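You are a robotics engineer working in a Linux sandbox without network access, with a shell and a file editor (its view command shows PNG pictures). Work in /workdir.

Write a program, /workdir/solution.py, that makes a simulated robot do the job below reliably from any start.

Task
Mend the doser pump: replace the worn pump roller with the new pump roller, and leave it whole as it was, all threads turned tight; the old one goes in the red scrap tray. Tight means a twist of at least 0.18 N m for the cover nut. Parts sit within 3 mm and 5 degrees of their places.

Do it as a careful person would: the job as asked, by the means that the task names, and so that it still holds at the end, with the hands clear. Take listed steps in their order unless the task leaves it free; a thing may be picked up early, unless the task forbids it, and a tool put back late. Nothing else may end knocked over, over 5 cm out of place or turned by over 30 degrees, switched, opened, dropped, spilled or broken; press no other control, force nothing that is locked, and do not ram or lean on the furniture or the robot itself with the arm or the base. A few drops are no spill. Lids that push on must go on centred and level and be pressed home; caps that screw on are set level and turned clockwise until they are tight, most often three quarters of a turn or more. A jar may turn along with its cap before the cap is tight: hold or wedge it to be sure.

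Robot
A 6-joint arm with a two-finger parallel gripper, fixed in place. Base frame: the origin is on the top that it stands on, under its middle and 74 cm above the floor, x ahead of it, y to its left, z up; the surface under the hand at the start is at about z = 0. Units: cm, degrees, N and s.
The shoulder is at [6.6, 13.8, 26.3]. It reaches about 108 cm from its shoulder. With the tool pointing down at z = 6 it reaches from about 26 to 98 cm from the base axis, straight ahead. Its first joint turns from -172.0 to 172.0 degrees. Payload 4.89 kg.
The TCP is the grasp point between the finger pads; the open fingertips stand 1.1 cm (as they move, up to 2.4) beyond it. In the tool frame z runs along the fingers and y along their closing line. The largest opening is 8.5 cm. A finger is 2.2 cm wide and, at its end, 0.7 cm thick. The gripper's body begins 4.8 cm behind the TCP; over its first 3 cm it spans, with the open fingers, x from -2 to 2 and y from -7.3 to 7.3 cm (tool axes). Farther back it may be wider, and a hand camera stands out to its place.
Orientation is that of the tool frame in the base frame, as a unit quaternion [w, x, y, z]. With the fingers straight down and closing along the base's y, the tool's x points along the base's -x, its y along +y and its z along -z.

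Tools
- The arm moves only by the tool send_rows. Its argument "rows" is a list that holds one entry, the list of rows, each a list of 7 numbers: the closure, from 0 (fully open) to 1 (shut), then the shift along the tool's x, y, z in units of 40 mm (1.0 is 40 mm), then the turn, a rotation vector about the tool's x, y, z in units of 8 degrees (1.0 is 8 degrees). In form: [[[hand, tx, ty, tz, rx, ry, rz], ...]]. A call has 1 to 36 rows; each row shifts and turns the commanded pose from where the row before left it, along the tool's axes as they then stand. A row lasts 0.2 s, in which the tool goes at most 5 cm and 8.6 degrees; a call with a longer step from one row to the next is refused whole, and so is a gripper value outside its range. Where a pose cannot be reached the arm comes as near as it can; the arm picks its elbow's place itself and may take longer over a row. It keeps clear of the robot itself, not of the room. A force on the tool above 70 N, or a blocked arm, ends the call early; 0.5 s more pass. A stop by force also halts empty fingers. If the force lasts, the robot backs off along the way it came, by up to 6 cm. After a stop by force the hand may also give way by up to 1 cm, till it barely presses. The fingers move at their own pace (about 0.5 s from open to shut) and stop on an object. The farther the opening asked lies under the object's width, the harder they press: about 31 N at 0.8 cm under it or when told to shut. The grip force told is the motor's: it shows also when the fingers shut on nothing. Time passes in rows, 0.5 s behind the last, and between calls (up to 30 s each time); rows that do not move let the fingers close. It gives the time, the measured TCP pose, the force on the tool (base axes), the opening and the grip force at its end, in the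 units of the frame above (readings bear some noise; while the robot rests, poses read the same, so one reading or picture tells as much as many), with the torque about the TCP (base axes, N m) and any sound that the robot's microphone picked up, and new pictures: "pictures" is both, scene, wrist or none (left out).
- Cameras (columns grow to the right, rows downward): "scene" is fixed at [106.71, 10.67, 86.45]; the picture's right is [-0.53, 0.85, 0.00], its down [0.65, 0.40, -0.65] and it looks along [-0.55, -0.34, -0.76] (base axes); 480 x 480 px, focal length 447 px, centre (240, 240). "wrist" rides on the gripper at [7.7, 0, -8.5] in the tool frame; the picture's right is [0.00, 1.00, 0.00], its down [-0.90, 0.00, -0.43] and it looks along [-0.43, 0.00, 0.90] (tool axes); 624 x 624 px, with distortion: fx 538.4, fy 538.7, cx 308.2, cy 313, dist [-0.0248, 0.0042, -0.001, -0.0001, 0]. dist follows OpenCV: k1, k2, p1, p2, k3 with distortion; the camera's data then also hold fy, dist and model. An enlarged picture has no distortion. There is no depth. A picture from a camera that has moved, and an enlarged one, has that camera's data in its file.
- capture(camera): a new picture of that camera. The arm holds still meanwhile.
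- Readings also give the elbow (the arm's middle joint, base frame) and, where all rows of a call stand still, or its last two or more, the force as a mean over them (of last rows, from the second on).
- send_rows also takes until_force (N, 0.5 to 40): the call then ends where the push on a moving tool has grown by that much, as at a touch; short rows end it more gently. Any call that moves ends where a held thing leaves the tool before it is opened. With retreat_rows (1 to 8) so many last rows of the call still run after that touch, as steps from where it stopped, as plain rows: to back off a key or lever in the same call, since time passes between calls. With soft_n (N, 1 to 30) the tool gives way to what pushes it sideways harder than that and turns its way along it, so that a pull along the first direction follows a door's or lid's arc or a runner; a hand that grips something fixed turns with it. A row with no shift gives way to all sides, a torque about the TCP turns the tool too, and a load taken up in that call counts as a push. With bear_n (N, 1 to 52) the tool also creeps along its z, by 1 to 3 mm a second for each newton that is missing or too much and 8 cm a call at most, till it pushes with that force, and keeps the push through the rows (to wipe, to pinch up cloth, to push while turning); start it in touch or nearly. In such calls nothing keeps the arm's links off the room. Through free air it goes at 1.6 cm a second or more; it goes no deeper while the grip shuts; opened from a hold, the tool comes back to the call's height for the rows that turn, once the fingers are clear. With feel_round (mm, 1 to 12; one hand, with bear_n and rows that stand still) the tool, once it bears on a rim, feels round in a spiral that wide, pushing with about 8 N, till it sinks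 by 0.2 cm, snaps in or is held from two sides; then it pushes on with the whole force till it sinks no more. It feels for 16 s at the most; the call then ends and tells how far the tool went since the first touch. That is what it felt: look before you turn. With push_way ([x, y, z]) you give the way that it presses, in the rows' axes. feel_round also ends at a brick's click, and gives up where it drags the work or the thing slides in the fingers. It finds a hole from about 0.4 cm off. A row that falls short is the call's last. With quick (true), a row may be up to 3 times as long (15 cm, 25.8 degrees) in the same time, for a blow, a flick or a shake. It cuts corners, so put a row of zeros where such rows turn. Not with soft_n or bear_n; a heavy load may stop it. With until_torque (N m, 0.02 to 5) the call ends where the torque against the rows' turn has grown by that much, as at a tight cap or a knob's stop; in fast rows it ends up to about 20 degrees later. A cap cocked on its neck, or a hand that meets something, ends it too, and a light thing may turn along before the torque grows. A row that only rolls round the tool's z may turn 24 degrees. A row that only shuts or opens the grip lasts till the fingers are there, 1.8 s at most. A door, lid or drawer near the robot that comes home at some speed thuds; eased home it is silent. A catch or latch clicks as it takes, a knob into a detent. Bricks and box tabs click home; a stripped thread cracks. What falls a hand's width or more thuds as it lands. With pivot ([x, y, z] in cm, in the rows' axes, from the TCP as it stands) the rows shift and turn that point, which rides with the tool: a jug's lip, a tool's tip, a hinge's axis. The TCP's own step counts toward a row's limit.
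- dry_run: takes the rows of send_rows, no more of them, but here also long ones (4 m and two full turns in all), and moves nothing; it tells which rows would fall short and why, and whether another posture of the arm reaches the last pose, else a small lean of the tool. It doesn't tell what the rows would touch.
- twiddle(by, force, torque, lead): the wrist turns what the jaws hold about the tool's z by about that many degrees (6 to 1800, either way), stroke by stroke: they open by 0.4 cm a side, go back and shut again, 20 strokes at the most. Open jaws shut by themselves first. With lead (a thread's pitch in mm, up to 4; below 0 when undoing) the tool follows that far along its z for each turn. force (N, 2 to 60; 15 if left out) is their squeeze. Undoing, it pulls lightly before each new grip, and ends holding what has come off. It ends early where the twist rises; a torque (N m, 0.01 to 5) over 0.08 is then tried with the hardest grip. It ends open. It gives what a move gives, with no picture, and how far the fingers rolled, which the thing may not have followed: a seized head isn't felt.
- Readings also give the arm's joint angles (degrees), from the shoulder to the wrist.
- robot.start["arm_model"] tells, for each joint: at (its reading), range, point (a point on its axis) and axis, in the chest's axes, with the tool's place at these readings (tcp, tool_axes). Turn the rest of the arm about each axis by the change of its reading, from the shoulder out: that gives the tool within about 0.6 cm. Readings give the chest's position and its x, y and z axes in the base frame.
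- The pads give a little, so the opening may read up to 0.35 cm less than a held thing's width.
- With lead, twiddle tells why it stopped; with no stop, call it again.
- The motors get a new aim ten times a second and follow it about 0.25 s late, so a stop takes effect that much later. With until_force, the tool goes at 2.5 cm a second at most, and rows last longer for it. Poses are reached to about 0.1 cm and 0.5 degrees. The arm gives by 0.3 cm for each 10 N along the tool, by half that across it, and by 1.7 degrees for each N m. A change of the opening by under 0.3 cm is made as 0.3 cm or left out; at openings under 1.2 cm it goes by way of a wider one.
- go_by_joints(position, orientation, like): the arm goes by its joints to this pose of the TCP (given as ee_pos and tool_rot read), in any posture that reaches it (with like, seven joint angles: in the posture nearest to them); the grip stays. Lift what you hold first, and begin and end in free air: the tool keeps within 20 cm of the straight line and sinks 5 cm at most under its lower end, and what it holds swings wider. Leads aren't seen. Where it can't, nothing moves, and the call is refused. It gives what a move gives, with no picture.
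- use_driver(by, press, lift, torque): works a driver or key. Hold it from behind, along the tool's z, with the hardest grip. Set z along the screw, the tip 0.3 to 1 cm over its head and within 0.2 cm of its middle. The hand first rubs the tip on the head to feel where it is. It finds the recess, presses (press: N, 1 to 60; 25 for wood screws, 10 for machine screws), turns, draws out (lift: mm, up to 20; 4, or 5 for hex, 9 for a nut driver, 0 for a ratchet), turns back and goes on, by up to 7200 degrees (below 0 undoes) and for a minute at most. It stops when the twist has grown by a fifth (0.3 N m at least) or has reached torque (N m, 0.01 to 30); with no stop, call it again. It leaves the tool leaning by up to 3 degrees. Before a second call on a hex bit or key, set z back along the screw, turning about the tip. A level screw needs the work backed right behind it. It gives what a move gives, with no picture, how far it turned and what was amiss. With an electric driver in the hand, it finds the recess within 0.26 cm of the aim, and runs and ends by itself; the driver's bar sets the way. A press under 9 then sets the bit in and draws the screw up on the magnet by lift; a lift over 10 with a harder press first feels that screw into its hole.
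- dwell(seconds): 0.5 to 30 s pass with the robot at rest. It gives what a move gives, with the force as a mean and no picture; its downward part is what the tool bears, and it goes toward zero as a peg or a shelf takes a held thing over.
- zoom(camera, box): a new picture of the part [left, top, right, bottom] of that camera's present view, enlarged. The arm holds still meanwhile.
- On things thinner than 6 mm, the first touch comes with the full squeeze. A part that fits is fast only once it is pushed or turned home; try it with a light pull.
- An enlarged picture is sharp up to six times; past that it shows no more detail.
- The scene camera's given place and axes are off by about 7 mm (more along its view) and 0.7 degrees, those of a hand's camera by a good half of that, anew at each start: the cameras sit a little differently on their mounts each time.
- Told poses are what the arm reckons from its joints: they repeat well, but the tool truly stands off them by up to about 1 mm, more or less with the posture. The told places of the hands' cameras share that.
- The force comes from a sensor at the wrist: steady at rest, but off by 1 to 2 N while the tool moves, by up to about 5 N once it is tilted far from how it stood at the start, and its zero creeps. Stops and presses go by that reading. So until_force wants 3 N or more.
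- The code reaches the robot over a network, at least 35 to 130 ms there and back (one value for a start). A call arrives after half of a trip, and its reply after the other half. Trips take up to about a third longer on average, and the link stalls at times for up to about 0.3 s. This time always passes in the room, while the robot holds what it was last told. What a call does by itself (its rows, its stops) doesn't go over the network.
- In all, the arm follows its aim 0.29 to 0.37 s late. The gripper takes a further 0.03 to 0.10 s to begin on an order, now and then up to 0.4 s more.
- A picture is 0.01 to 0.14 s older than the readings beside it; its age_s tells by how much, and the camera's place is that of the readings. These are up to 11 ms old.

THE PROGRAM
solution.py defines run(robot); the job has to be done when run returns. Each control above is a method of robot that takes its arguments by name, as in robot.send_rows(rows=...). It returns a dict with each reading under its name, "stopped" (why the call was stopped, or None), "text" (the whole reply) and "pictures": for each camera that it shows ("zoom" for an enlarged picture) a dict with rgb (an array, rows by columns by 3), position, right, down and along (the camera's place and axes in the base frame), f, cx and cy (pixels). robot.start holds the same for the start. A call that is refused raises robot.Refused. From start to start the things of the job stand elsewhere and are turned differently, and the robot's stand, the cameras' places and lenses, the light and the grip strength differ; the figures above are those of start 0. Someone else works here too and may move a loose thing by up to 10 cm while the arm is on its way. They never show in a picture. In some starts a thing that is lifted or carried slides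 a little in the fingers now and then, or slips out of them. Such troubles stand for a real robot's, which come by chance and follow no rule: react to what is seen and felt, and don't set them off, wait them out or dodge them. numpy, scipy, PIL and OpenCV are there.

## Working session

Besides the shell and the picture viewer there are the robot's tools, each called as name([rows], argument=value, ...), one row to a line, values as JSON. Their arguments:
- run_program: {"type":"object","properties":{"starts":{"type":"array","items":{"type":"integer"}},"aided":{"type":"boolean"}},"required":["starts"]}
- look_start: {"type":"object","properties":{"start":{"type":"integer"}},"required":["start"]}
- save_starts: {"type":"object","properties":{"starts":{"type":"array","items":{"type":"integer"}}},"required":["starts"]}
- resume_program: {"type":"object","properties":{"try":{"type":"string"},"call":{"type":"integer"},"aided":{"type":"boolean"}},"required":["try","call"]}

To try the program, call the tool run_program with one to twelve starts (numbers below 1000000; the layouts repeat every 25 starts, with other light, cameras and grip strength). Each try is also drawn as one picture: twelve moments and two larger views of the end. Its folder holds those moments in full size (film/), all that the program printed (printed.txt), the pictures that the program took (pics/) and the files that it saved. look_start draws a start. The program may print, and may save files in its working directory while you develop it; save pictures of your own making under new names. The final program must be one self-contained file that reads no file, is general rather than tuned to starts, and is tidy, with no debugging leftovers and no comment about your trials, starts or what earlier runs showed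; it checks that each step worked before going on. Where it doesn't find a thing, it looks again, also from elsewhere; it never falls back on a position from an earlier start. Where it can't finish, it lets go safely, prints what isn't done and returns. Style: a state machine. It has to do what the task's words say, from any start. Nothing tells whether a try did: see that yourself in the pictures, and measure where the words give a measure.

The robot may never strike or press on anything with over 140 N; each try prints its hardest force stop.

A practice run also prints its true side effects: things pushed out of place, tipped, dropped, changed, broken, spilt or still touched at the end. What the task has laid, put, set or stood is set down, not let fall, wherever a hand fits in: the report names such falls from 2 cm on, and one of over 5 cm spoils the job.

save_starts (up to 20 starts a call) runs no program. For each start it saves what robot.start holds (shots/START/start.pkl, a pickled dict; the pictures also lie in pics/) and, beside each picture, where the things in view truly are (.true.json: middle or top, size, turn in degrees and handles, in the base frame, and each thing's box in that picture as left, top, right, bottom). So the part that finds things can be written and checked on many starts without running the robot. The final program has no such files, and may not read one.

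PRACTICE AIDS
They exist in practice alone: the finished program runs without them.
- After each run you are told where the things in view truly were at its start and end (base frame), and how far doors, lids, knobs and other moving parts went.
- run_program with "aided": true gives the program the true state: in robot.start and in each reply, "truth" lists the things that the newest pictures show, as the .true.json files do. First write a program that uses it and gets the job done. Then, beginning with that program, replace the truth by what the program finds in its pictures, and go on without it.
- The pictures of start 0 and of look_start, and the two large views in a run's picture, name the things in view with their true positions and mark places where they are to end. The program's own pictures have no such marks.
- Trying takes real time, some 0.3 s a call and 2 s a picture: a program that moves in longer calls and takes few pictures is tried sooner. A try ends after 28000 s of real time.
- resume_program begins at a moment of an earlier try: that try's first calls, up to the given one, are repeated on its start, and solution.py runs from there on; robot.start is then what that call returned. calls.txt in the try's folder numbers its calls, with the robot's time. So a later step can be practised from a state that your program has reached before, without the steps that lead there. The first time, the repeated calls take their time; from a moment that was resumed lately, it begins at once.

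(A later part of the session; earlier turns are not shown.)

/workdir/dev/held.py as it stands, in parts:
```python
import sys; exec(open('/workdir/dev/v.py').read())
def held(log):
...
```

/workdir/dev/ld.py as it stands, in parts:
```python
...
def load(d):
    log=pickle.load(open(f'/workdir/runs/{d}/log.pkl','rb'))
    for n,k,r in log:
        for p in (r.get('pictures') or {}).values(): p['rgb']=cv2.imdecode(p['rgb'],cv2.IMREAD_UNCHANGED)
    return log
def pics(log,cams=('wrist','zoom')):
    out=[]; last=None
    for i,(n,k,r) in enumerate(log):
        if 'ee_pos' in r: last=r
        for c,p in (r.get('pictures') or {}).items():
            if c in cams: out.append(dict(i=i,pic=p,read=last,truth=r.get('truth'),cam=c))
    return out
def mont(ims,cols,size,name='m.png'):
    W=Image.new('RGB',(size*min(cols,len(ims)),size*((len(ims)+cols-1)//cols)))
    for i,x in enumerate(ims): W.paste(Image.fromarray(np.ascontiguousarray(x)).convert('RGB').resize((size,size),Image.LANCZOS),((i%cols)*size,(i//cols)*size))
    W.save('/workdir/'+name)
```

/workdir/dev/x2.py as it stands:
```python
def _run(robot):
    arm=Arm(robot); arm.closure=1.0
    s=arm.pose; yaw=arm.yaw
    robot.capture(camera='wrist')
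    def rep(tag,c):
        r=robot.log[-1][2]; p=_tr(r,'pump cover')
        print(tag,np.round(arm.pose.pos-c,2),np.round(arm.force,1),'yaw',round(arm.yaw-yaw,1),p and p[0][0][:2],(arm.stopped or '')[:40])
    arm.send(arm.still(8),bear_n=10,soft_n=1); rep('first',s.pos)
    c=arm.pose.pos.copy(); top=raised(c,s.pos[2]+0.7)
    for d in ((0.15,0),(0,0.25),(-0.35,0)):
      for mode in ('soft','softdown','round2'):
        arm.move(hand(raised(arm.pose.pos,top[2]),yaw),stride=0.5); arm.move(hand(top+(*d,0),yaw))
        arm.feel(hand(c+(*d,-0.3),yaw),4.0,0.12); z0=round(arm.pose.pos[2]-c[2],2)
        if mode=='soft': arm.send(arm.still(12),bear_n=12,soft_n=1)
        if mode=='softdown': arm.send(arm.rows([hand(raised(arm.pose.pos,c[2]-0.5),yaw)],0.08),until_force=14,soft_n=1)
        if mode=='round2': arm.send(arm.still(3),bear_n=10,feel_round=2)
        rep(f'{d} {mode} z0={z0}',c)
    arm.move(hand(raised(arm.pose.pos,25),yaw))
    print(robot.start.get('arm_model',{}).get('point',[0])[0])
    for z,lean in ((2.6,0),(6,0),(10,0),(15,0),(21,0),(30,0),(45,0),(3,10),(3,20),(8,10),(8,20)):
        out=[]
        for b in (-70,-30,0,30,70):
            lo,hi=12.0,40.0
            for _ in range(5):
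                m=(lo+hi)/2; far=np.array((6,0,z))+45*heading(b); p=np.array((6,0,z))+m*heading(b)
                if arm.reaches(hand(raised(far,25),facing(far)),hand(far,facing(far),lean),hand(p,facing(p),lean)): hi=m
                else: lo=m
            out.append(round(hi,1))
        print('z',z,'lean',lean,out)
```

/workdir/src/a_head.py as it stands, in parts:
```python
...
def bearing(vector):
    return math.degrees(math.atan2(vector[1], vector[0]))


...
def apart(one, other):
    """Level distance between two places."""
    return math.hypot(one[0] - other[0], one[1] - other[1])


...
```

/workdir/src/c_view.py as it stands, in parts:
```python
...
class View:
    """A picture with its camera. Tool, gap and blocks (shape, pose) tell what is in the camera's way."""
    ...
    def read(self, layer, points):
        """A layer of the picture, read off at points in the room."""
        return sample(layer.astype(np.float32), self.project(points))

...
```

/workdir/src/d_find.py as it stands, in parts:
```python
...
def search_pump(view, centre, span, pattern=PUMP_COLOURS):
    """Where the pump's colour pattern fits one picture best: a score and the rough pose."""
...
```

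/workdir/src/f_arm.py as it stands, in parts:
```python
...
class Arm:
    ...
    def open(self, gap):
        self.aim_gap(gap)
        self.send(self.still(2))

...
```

```bash
cd /workdir; for s in 6 9 10 11 33; do echo == $s; grep -v -- '-- ' runs/013_start$s/trace.txt | head -8; echo ...; tail -12 runs/013_start$s/trace.txt; done; cat dev/ld.py
```

```text
== 6
  22 survey 0.19 [45.61 -4.90 0.00] -82.03 [-0.18 0.14 0.30] [-0.06 0.43 -0.17] 0.66
  22 spotted new roller 0.98 [[35.31 13.29 0.90] 0.00] [0.98 0.41 0.17 0.00]
  22 spot cover [38.61 -28.90 0.00] 140.00
  22 spot rotor bridge [28.61 -14.90 0.00] 40.00
  22 spot cover nut 2 [61.61 -12.90 0.00] 20.00
  22 spot cover nut 1 [25.61 -22.90 0.00] 0.00
  22 STEP cover nut 1 loose
  25 pump [-0.02 0.02] -0.03 0.67
...
 168 retry blocked a place is out of reach
 169 -- next_step
 169 STEP rotor bridge loose
 169 -- carry
 169 -- park
 172 -- ?
 172 retry blocked a place is out of reach
 173 -- next_step
 173 STEP rotor bridge loose
 173 -- carry
 173 -- park
 176 -- ?
== 9
  22 survey 0.26 [41.71 -15.04 -0.00] -79.17 [-0.33 0.27 0.09] [-0.11 0.17 -0.49] 0.68
  22 spotted new roller 0.91 [[48.61 -1.87 -0.02] 0.00] [0.91 0.25 0.21 0.03]
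  22 spot cover [39.71 -42.04 0.00] 120.00
  22 spot rotor bridge [58.71 -11.04 0.00] 0.00
  22 spot cover nut 2 [24.71 -25.04 0.00] 0.00
  22 spot cover nut 1 [31.71 -0.04 0.00] 0.00
  22 STEP cover nut 1 loose
  25 pump [-0.00 0.03] -0.04 0.76
...
  75 retry blocked a place is out of reach
  76 -- next_step
  76 STEP cover nut 1 loose
  76 -- carry
  76 -- park
  79 -- ?
  79 retry blocked a place is out of reach
  80 -- next_step
  80 STEP cover nut 1 loose
  80 -- carry
  80 -- park
  83 -- ?
== 10
  22 survey 0.19 [53.55 -6.25 -0.00] -179.77 [-0.13 -0.13 -0.58] [0.05 -0.30 -0.34] 0.70
  22 spotted new roller 0.97 [[71.44 -31.02 0.51] 0.00] [0.97 0.30 0.26 0.17]
  22 spot cover [31.55 1.75 0.00] 20.00
  22 spot rotor bridge [72.55 0.75 0.00] 0.00
  22 spot cover nut 2 [48.55 -29.25 0.00] 0.00
  22 spot cover nut 1 [58.55 -31.25 0.00] 0.00
  22 STEP cover nut 1 loose
  25 pump [-0.02 0.01] -0.03 0.59
...
 149 retry blocked a place is out of reach
 150 -- next_step
 150 STEP cover loose
 150 -- carry
 150 -- park
 153 -- ?
 153 retry blocked a place is out of reach
 154 -- next_step
 154 STEP cover loose
 154 -- carry
 154 -- park
 157 -- ?
== 11
  22 survey 0.24 [48.84 -4.65 0.00] -27.15 [-0.54 0.16 0.14] [0.19 -0.01 0.43] 0.62
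  22 spotted new roller 0.90 [[33.41 3.62 0.03] 0.00] [0.90 0.38 0.19 0.00]
  22 spot cover [34.84 -24.65 0.00] 100.00
  22 spot rotor bridge [28.84 -11.65 0.00] 160.00
  22 spot cover nut 2 [71.84 -21.65 0.00] 0.00
  22 spot cover nut 1 [42.84 -35.65 0.00] 0.00
  22 STEP cover nut 1 loose
  25 pump [-0.06 0.03] 0.01 0.55
...
 166 retry blocked a place is out of reach
 167 -- next_step
 167 STEP rotor bridge loose
 167 -- carry
 167 -- park
 170 -- ?
 170 retry blocked a place is out of reach
 171 -- next_step
 171 STEP rotor bridge loose
 171 -- carry
 171 -- park
 174 -- ?
== 33
...
   0 -- survey
   4 -- ?
import pickle, cv2, numpy as np, json, glob
from PIL import Image
def load(d):
    log=pickle.load(open(f'/workdir/runs/{d}/log.pkl','rb'))
    for n,k,r in log:
        for p in (r.get('pictures') or {}).values(): p['rgb']=cv2.imdecode(p['rgb'],cv2.IMREAD_UNCHANGED)
    return log
def pics(log,cams=('wrist','zoom')):
    out=[]; last=None
    for i,(n,k,r) in enumerate(log):
        if 'ee_pos' in r: last=r
        for c,p in (r.get('pictures') or {}).items():
            if c in cams: out.append(dict(i=i,pic=p,read=last,truth=r.get('truth'),cam=c))
    return out
def mont(ims,cols,size,name='m.png'):
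    W=Image.new('RGB',(size*min(cols,len(ims)),size*((len(ims)+cols-1)//cols)))
    for i,x in enumerate(ims): W.paste(Image.fromarray(np.ascontiguousarray(x)).convert('RGB').resize((size,size),Image.LANCZOS),((i%cols)*size,(i//cols)*size))
    W.save('/workdir/'+name)
```

```bash
cd /workdir; cat > /tmp/a.py <<'E'
exec(open('/workdir/dev/v.py').read())
for s in (0,2,4,6,9,10,11,33):
    log=load(f'013_start{s}')
    st=log[0][2]
    if s==0:
        import pprint; pprint.pprint(st['arm_model'],width=200)
    print(s,st['arm_model']['point'][0], st['ee_pos'], st.get('chest position'), [k for k in st.keys()] if s==0 else '')
    for i,(n,k,r) in enumerate(log):
        if 'short' in (r.get('text') or '') and n!='dry_run':
            t=r['text']; j=t.find('short'); print('  ',i,n,r['ee_pos'],t[max(0,j-150):j+300].replace('\n',' | ')); break
E
python /tmp/a.py; cat runs/014_start4/printed.txt
```

```text
{'at': [-2.43, -11.59, 0.0, 125.94, 114.45, 89.91, -2.61],
 'axis': [[0.0, 0.0, 1.0], [0.0423, 0.9991, 0.0], [0.0, 0.0, 0.0], [0.0423, 0.9991, 0.0], [-0.0423, -0.9991, 0.0], [-0.9991, 0.0423, -0.0018], [0.0018, 0.0014, -1.0]],
 'point': [[6.0, 0.0, 0.0], [6.58, 13.79, 0.0], [6.58, 13.79, 0.0], [-2.5, 1.06, 41.64], [33.18, -0.45, 25.48], [33.72, 12.24, 25.48], [43.73, 11.83, 15.49]],
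 'range': [[-170.0, 170.0], [-95.0, 112.0], [0.0, 0.0], [2.0, 164.0], [-66.0, 273.0], [-170.0, 170.0], [-175.0, 175.0]],
 'slides': [False, False, False, False, False, False, False],
 'tcp': [43.75, 11.85, 1.29],
 'tool_axes': [[-1.0, -0.0033, -0.0018], [-0.0033, 1.0, 0.0014], [0.0018, 0.0014, -1.0]]}
0 [6.0, 0.0, 0.0] [43.77, 11.83, 27.59] [-0.01, -0.02, 26.31] ['stopped', 'text', 'time', 'ee_pos', 'tool_rot', 'contact_force', 'moment', 'finger_gap', 'finger_force', 'joint angles', 'elbow', 'chest position', 'chest axes', 'truth', 'pictures', 'arm_model', 'real']
2 [6.0, 0.0, 0.0] [50.1, -10.11, 29.77] [-0.01, 0.01, 26.3] 
4 [6.0, 0.0, 0.0] [25.85, -49.37, 31.32] [-0.0, 0.01, 26.29] 
6 [6.0, 0.0, 0.0] [48.58, -1.46, 37.26] [0.0, -0.02, 26.3] 
   164 send_rows [28.64, -14.9, 8.33] 9.6, 158.1, 90.0, -12.7] | elbow: [6.02, 1.49, 68.8] | out of reach, approached as far as the arm can: row 1 (row 1: the arm would meet the robot's body; short by 1.1 cm and 0.0 degrees) | joints allow a turn about the tool's z of: [180.0, -160.0] | chest position: [0.0, -0.02, 26.3] | chest axes: [[1.0, 0.0, 0.0], [0.0, 1.0, 0.0], [0.0, 0.0, 1.0]]
9 [6.0, 0.0, 0.0] [32.21, -47.01, 35.55] [-0.01, -0.0, 26.28] 
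   71 send_rows [31.71, -0.1, 11.55] , 143.5, 90.2, -121.6] | elbow: [-3.28, 6.52, 67.29] | out of reach, approached as far as the arm can: row 6 (row 6: the arm would meet the robot's body; short by 1.5 cm and 0.0 degrees) | joints allow a turn about the tool's z of: [290.0, -50.0] | chest position: [-0.01, -0.0, 26.28] | chest axes: [[1.0, 0.0, 0.0], [0.0, 1.0, 0.0], [0.0, 0.0, 1.0]]
10 [6.0, 0.0, 0.0] [62.12, -9.5, 36.27] [-0.0, 0.0, 26.3] 
   145 send_rows [31.6, 1.72, 11.73] 8, 142.5, 90.0, -137.5] | elbow: [-4.21, 6.1, 67.09] | out of reach, approached as far as the arm can: row 5 (row 5: the arm would meet the robot's body; short by 1.4 cm and 0.0 degrees) | joints allow a turn about the tool's z of: [310.0, -30.0] | chest position: [-0.0, 0.0, 26.3] | chest axes: [[1.0, 0.0, 0.0], [0.0, 1.0, 0.0], [0.0, 0.0, 1.0]]
11 [6.0, 0.0, 0.0] [39.98, -24.34, 34.1] [-0.0, -0.01, 26.3] 
   162 send_rows [28.91, -11.62, 11.54] 8, 143.1, 90.1, -128.4] | elbow: [0.59, 10.0, 67.31] | out of reach, approached as far as the arm can: row 5 (row 5: the arm would meet the robot's body; short by 1.4 cm and 0.0 degrees) | joints allow a turn about the tool's z of: [300.0, -40.0] | chest position: [-0.0, -0.01, 26.3] | chest axes: [[1.0, 0.0, 0.0], [0.0, 1.0, 0.0], [0.0, 0.0, 1.0]]
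33 [6.0, 0.0, 0.0] [62.39, 6.54, 34.34] [0.01, -0.01, 26.31] 
   3 send_rows [18.34, 21.35, 44.99] .8, 90.1, -121.4] | elbow: [-18.37, -11.82, 59.09] | out of reach, approached as far as the arm can: row 21 (row 21: the arm would meet the robot's body; short by 0.6 cm and 2.0 degrees) | joints allow a turn about the tool's z of: [290.0, -50.0] | chest position: [0.01, -0.01, 26.31] | chest axes: [[1.0, 0.0001, 0.0], [-0.0001, 1.0, 0.0], [0.0, 0.0, 1.0]]
first [-0.02  0.03 -0.59] [-1.3 -0.3  9.7] yaw 0.5 [55.1, -14.3] 
(0.15, 0) soft z0=0.77 [-0.04  0.03 -0.01] [ 0.6  1.  12.5] yaw 0.2 [55.0, -14.2] 
(0.15, 0) softdown z0=0.79 [ 0.19 -0.03  0.79] [-0.1 -0.6  0.6] yaw 0.1 [54.9, -14.2] stopped in row 9: the force on the tool 
(0.15, 0) round2 z0=0.78 [-0.19  0.02 -0.03] [-0.2 -0.1  0.5] yaw -0.2 [54.9, -14.2] stopped in row 3: it sank and bears agai
(0, 0.25) soft z0=0.79 [0.02 0.23 0.79] [-0.7 -0.4 12.1] yaw 0.2 [54.9, -14.3] 
(0, 0.25) softdown z0=0.79 [0.   0.26 0.79] [ 0.2 -0.1  0.9] yaw 0.2 [54.9, -14.3] stopped in row 9: the force on the tool 
(0, 0.25) round2 z0=0.8 [-0.23 -0.01 -0.02] [-0.6  0.   0.4] yaw -0.3 [54.9, -14.3] stopped in row 3: it sank and bears agai
(-0.35, 0) soft z0=0.0 [-0.36 -0.03  0.  ] [ 1.3  0.8 11.6] yaw 0.1 [54.8, -14.3] 
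(-0.35, 0) softdown z0=0.71 [-0.53 -0.09 -0.01] [ 3.6 -1.4  2.3] yaw -0.3 [54.7, -14.4] 
(-0.35, 0) round2 z0=0.82 [-0.7  -0.09 -0.02] [ 0.1 -0.5  0.4] yaw 0.2 [54.6, -14.4] stopped in row 3: it sank and bears agai
[6.0, 0.0, 0.0]
z 2.6 lean 0 [28.6, 28.6, 28.6, 28.6, 28.6]
z 6 lean 0 [27.8, 27.8, 27.8, 27.8, 27.8]
z 10 lean 0 [26.9, 26.9, 26.9, 26.9, 26.9]
z 15 lean 0 [23.4, 23.4, 23.4, 23.4, 27.8]
z 21 lean 0 [21.6, 21.6, 21.6, 21.6, 33.0]
z 30 lean 0 [17.2, 16.4, 16.4, 16.4, 37.4]
z 45 lean 0 [13.8, 13.8, 13.8, 13.8, 39.1]
z 3 lean 10 [25.1, 24.2, 24.2, 24.2, 24.2]
z 3 lean 20 [24.2, 20.8, 20.8, 20.8, 20.8]
z 8 lean 10 [25.1, 23.4, 23.4, 23.4, 23.4]
z 8 lean 20 [25.1, 19.9, 19.9, 19.9, 19.9]
real 287 retries 0
```

```bash
cd /workdir; cat > /tmp/a.py <<'E'
exec(open('/workdir/dev/v.py').read())
log=load('014_start4')
for i,(n,k,r) in enumerate(log):
    if n!='dry_run' and i>33:
        print(i,n,r.get('ee_pos'),r.get('contact_force'),r.get('stopped'),r.get('sound'),[(t['name'],t['centre'],t['yaw']) for t in (r.get('truth') or []) if t['name'] in('pump cover','doser pump')])
import re
for d in sorted(glob.glob('/workdir/runs/009_*'),key=lambda s:int(s.split('start')[1])):
    log=load(d.split('/')[-1]); seen={}
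    for n,k,r in log:
        for t in r.get('truth') or []:
            c=t.get('centre') or t.get('top')
            if c and t['name'] not in('cover nut','pump cover','rotor bridge','worn pump roller') and not (t['name']=='pump roller' and c[2]>5): seen.setdefault(t['name'],(c,t.get('size')))
    print(d.split('/')[-1],'; '.join(f"{k} r{apart(c,(6,0)):.0f} b{bearing(np.array(c)-(6,0,0)):.0f}" for k,(c,s) in seen.items()))
print(seen)
E
python /tmp/a.py
```

```text
34 send_rows [53.17, -21.08, 13.29] [3.6, -1.4, 2.3] None None [('doser pump', [53.7, -14.2, 4.8], -103.0), ('pump cover', [54.7, -14.4, 9.4], -103.0)]
35 send_rows [53.06, -21.03, 14.5] [-0.1, -0.7, -0.9] None None [('doser pump', [53.6, -14.2, 4.8], -104.0), ('pump cover', [54.6, -14.4, 9.4], -103.0)]
36 send_rows [53.34, -20.93, 14.62] [-0.2, -0.6, -0.4] None None [('doser pump', [53.6, -14.2, 4.8], -104.0), ('pump cover', [54.6, -14.4, 9.4], -103.0)]
37 send_rows [53.33, -20.98, 14.12] [0.1, -0.1, 0.4] stopped in row 7: the force on the tool changed by as much as was asked; the commanded pose now lies on the row's line, as far along as the tool got None [('doser pump', [53.6, -14.2, 4.8], -104.0), ('pump cover', [54.6, -14.4, 9.4], -103.0)]
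38 send_rows [53.0, -21.08, 13.28] [0.1, -0.5, 0.4] stopped in row 3: it sank and bears again, or is held from two sides; the commanded pose is now the measured one None [('doser pump', [53.6, -14.2, 4.8], -103.0), ('pump cover', [54.6, -14.4, 9.4], -103.0)]
39 send_rows [52.98, -21.06, 25.01] [0.0, -0.3, -0.7] None None [('doser pump', [53.3, -16.2, 4.8], -106.0), ('pump cover', [54.2, -16.4, 9.4], -106.0)]
009_start0 doser pump r51 b-21; pump roller r74 b-14; doser scrap tray r34 b-42; red scrap tray r34 b-42; amber cup r55 b-58; yellow parts board r82 b-17; doser pump leaflet r84 b-37
009_start1 doser pump r57 b-32; pump roller r47 b-8; doser scrap tray r33 b-47; yellow parts board r82 b-19; amber cup r55 b-58; doser pump leaflet r89 b-37; red scrap tray r33 b-47
009_start2 doser pump r59 b-32; pump roller r54 b-3; doser scrap tray r33 b-41; red scrap tray r33 b-41; amber cup r55 b-58; doser pump leaflet r88 b-37; yellow parts board r87 b-17
009_start3 doser pump r32 b6; pump roller r30 b50; doser scrap tray r57 b-28; red scrap tray r57 b-28; amber cup r62 b-2; doser pump leaflet r50 b36; yellow parts board r21 b61
009_start4 doser pump r50 b-16; pump roller r66 b-25; doser scrap tray r33 b-41; amber cup r55 b-58; red scrap tray r33 b-41; glass cloth r35 b-100; yellow parts board r80 b-15; doser pump leaflet r87 b-38
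009_start5 doser pump r54 b-14; pump roller r57 b-30; doser scrap tray r35 b-43; yellow parts board r81 b-15; red scrap tray r35 b-43; doser pump leaflet r82 b-36; amber cup r55 b-58
009_start6 doser pump r39 b-7; pump roller r32 b24; doser scrap tray r64 b-30; doser pump leaflet r52 b27; amber cup r70 b-7; yellow parts board r23 b35; red scrap tray r64 b-30
009_start7 doser pump r58 b-22; pump roller r69 b-32; doser scrap tray r34 b-45; yellow parts board r84 b-16; doser pump leaflet r86 b-40; red scrap tray r34 b-45; amber cup r55 b-58
009_start8 doser pump r40 b-15; pump roller r38 b11; doser scrap tray r68 b-32; red scrap tray r68 b-32; yellow parts board r24 b20; amber cup r70 b-7; doser pump leaflet r53 b24
009_start9 doser pump r38 b-23; pump roller r43 b-2; doser scrap tray r64 b-28; red scrap tray r64 b-28; amber cup r66 b-5; yellow parts board r22 b44; doser pump leaflet r50 b32
009_start10 doser pump r48 b-6; pump roller r72 b-25; doser scrap tray r33 b-45; yellow parts board r78 b-17; red scrap tray r33 b-45; doser pump leaflet r87 b-38; amber cup r55 b-58
009_start11 doser pump r43 b-7; pump roller r28 b8; doser scrap tray r60 b-30; red scrap tray r60 b-30; amber cup r66 b-5; doser pump leaflet r50 b30; yellow parts board r23 b53
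{'doser pump': ([48.4, -5.5, 4.8], [16.8, 16.0, 9.5]), 'pump roller': ([33.5, 3.7, 1.2], [2.5, 2.5, 2.4]), 'doser scrap tray': ([57.9, -30.5, 0.4], [14.4, 12.4]), 'red scrap tray': ([57.9, -30.5, 1.5], [15.0, 13.0, 3.0]), 'amber cup': ([71.8, -5.3, 4.6], [5.6, 5.6, 9.2]), 'doser pump leaflet': ([48.9, 25.2, 13.3], [42.0, 19.3, 26.5]), 'yellow parts board': ([19.9, 18.6, 1.1], [21.0, 23.0, 2.2])}
```

```bash
cd /workdir; cat > /tmp/b.py <<'E'
exec(open('/workdir/dev/v.py').read())
log=load('013_start33')
p=[p for p in pics(log,('scene',))]
for q in p:
    v=View(q['pic']); s,r=search_pump(v,(55,0),65); print(q['i'],s,r.pos,[t['centre'] for t in q['truth'] if t['name']=='doser pump'])
mont([q['pic']['rgb'] for q in p],2,600)
for d in sorted(glob.glob('/workdir/runs/01[23]_*')):
    log=load(d.split('/')[-1])
    q=pics(log,('scene',))[1]; s,r=search_pump(View(q['pic']),(55,0),65); t=[t['centre'] for t in q['truth'] if t['name']=='doser pump']
    print(d[-12:],round(s,3),t and round(apart(r.pos,t[0]),1))
E
python /tmp/b.py
```

```text
0 0.05732832 [-1.5 31.   0. ] [[44.6, -10.5, 4.8]]
2 0.06042314 [-1.5 31.5  0. ] [[44.6, -10.5, 4.8]]
s/012_start1 0.319 1.4
s/012_start2 0.358 2.2
s/012_start3 0.22 3.7
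s/012_start5 0.348 1.2
s/012_start7 0.388 2.1
s/012_start8 0.293 2.8
s/013_start0 0.371 1.4
/013_start10 0.24 2.4
/013_start11 0.499 2.1
s/013_start2 0.357 2.2
/013_start26 0.109 0.9
/013_start28 0.06 0.6
/013_start30 0.458 2.0
/013_start32 0.432 1.6
/013_start33 0.06 62.4
s/013_start4 0.402 2.1
s/013_start6 0.101 1.5
s/013_start9 0.426 1.7
```

View /workdir/m.png

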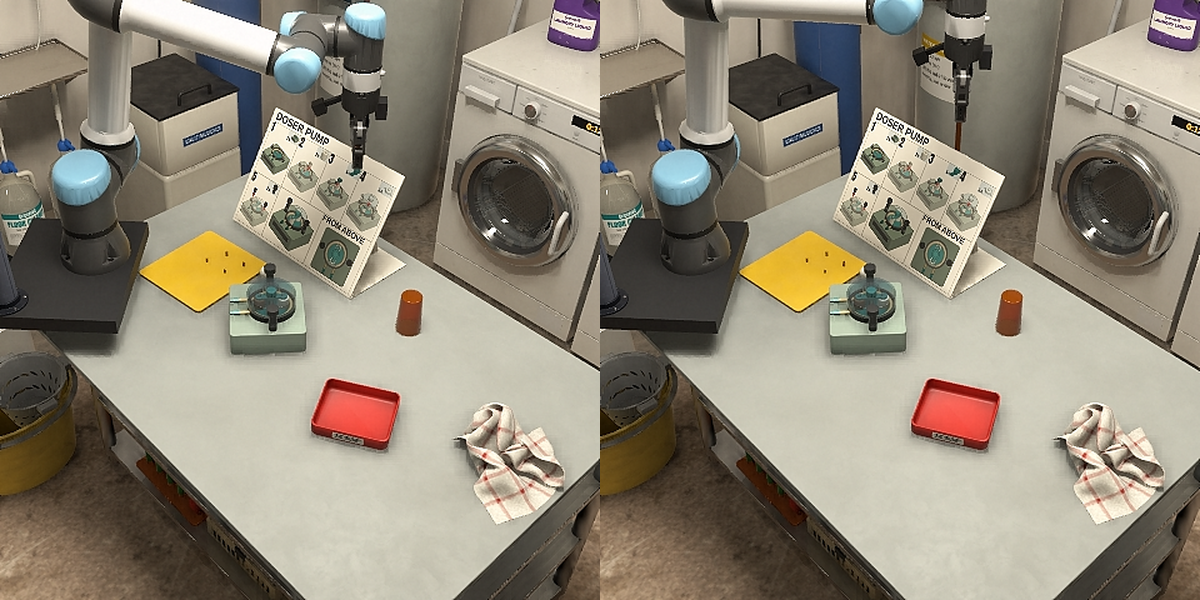

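```bash
cd /workdir; for d in runs/01[23]_*; do awk -v d=${d#runs/} '/STEP/{step=$3" "$4" "$5} / seat /{if($2=="seat" && $3>0.25) print d, step, $0} / felt /{print "      ", substr($0,1,90)}' $d/trace.txt; done; grep -h " seat " runs/01[23]_*/trace.txt | grep -v -- '--' | wc -l; grep -h "retry" runs/01[23]_*/trace.txt | grep -v blocked
```

```text
012_start3 cover nut 2  358 seat 0.62 [-0.00 0.03 1.22] [-0.20 -0.60 0.20]
        359 felt -0.02 [-0.07 0.06 0.58] stopped in row 3: it sank and bears again, or is held fr
012_start7 cover nut 1  273 seat 0.64 [0.01 -0.01 1.24] [0.80 0.10 0.10]
        274 felt -0.06 [-0.07 -0.04 0.54] stopped in row 3: it sank and bears again, or is held f
012_start7 cover nut 2  337 seat 0.54 [-0.00 0.04 1.14] [0.20 0.70 -0.60]
        338 felt -0.09 [-0.02 0.06 0.51] stopped in row 3: it sank and bears again, or is held fr
013_start0 new roller pump  213 seat 1.55 [0.01 -0.07 1.55] [-0.30 -1.10 0.00]
        214 felt -0.14 [-0.01 -0.17 -0.14] stopped in row 3: it sank and bears again, or is held 
013_start2 new roller pump  213 seat 2.71 [-0.01 0.05 2.71] [0.10 1.30 -0.30]
        214 felt -0.12 [0.05 0.17 -0.12] stopped in row 3: it sank and bears again, or is held fr
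013_start26 new roller pump  244 seat 0.79 [0.01 -0.06 0.79] [-0.20 -1.70 -0.80]
        245 felt -0.13 [0.10 -0.05 -0.13] stopped in row 3: it sank and bears again, or is held f
013_start26 rotor bridge pump  265 seat 0.36 [-0.02 0.01 0.36] [-0.10 0.60 -0.80]
        266 felt -0.12 [-0.08 0.10 -0.12] stopped in row 3: it sank and bears again, or is held f
013_start28 cover nut 2  335 seat 0.50 [-0.00 0.01 1.10] [-0.40 0.50 0.20]
        336 felt -0.13 [-0.13 0.05 0.47] stopped in row 3: it sank and bears again, or is held fr
013_start30 new roller pump  213 seat 2.55 [0.05 0.09 2.55] [-0.80 1.30 0.30]
        214 felt -0.09 [0.05 0.16 -0.09] stopped in row 3: it sank and bears again, or is held fr
013_start30 cover pump   255 seat 1.72 [0.01 0.03 1.72] [-0.70 1.30 -0.10]
        256 felt 0.09 [-0.16 -0.04 0.09] stopped in row 3: it sank and bears again, or is held fr
013_start30 cover nut 1  277 seat 0.74 [0.02 -0.02 1.34] [-0.30 1.10 1.50]
        278 felt 0.00 [-0.03 0.06 0.60] stopped in row 3: it sank and bears again, or is held fro
013_start32 new roller pump  213 seat 2.62 [0.01 -0.05 2.62] [1.20 -2.60 0.90]
        214 felt -0.40 [0.14 -0.39 -0.40] stopped in row 3: it sank and bears again, or is held f
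013_start32 cover nut 1  275 seat 0.55 [-0.02 -0.02 1.15] [0.40 -0.40 -0.50]
        276 felt -0.05 [-0.13 0.06 0.55] stopped in row 3: it sank and bears again, or is held fr
013_start32 cover nut 2  339 seat 0.62 [0.03 -0.06 1.22] [0.20 -0.30 -0.10]
        340 felt 0.01 [0.02 0.00 0.61] stopped in row 3: it sank and bears again, or is held from
013_start4 cover nut 1  274 seat 0.54 [-0.02 -0.00 1.14] [-0.70 -0.10 -0.60]
        275 felt -0.13 [-0.71 -0.39 0.47] None
013_start4 cover nut 2  452 seat 0.66 [0.05 0.00 1.26] [-0.60 -0.20 -0.60]
        453 felt -0.02 [-0.03 0.06 0.58] stopped in row 3: it sank and bears again, or is held fr
62
 223 retry rotor bridge was not where it had been seen
 233 retry rotor bridge could not be gripped
 243 retry rotor bridge could not be gripped
 253 retry rotor bridge could not be gripped
 263 retry rotor bridge could not be gripped
 273 retry rotor bridge could not be gripped
 283 retry rotor bridge could not be gripped
 293 retry rotor bridge could not be gripped
 303 retry rotor bridge could not be gripped
 313 retry rotor bridge could not be gripped
 323 retry rotor bridge could not be gripped
 333 retry rotor bridge could not be gripped
 343 retry rotor bridge could not be gripped
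 247 retry cover keeps slipping from the fingers
 177 retry cover keeps slipping from the fingers
 198 retry cover keeps slipping from the fingers
 299 retry new roller could not be stood up
 305 retry new roller was not where it had been seen
 311 retry new roller was not where it had been seen
 317 retry new roller was not where it had been seen
 323 retry new roller was not where it had been seen
 329 retry new roller was not where it had been seen
 335 retry new roller was not where it had been seen
 322 retry cover nut 1 does not stand where it was put
 324 retry cover nut 1 was not in its place
```

```bash
cd /workdir; grep -l "could not be stood up" runs/01[23]_*/trace.txt; f=$(grep -l "could not be stood up" runs/01[23]_*/trace.txt | head -1); grep -v -- '-- ' $f | sed -n '/STEP new roller/,/STEP rotor bridge pump/p' | cut -c1-170
```

```text
runs/012_start8/trace.txt
 273 STEP new roller pump
 277 examine 0.64 [0.01 -0.02 -0.04] 87.79
 279 approach 0.73 [0.04 -0.05 -0.04] 90.25
 282 took 2.28 [0.04 0.00 -0.02] [-0.40 0.30 0.60]
 283 sites [[17.06 [46.58 -43.37 0.00] 315] [17.95 [42.58 -41.37 0.00] 330]]
 288 touch down False True [0.01 -0.07 -0.17] [-1.00 0.50 0.20]
 292 took 2.33 [0.06 0.03 0.02] [-1.30 2.10 2.80]
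 296 touch down False True [0.03 0.03 0.07] [0.30 -0.20 -0.60]
 299 retry new roller could not be stood up
 303 examine 0.81 [0.06 -0.05 -0.03] 0.00
 305 approach 0.08 [-0.02 -0.01 -0.03] 0.00
 305 retry new roller was not where it had been seen
 309 examine 0.87 [-0.01 0.03 -0.02] 0.00
 311 approach 0.17 [-0.03 -0.05 0.04] 0.00
 311 retry new roller was not where it had been seen
 315 examine 0.87 [0.01 -0.03 -0.02] 0.00
 317 approach 0.08 [-0.04 -0.03 0.01] 0.00
 317 retry new roller was not where it had been seen
 321 examine 0.83 [-0.04 -0.00 0.03] 0.00
 323 approach 0.21 [0.02 0.00 0.02] 0.00
 323 retry new roller was not where it had been seen
 327 examine 0.90 [0.01 -0.01 -0.01] 0.00
 329 approach 0.14 [-0.03 0.02 -0.02] 0.00
 329 retry new roller was not where it had been seen
 333 examine 0.82 [0.01 0.01 -0.03] 0.00
 335 approach 0.20 [-0.02 -0.01 0.05] 0.00
 335 retry new roller was not where it had been seen
 339 examine 0.82 [-0.02 0.01 0.08] 0.00
 341 approach 0.62 [0.02 0.01 -0.04] 0.00
 344 took 2.33 [0.04 -0.04 0.00] [-0.50 0.40 0.90]
 349 held [0.71 0.69 0.64] [-0.14 -0.04 0.12] [-0.01 0.48 0.00]
 349 pump [-0.02 0.01] -0.06 0.80
 351 seat -0.09 [-0.08 -0.05 -0.09] [0.10 -0.30 0.50]
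 355 pump [0.03 -0.00] 0.05 0.79
 355 check 0.75 [0.02 -0.01 0.05] 0.79
 355 STEP rotor bridge pump
```

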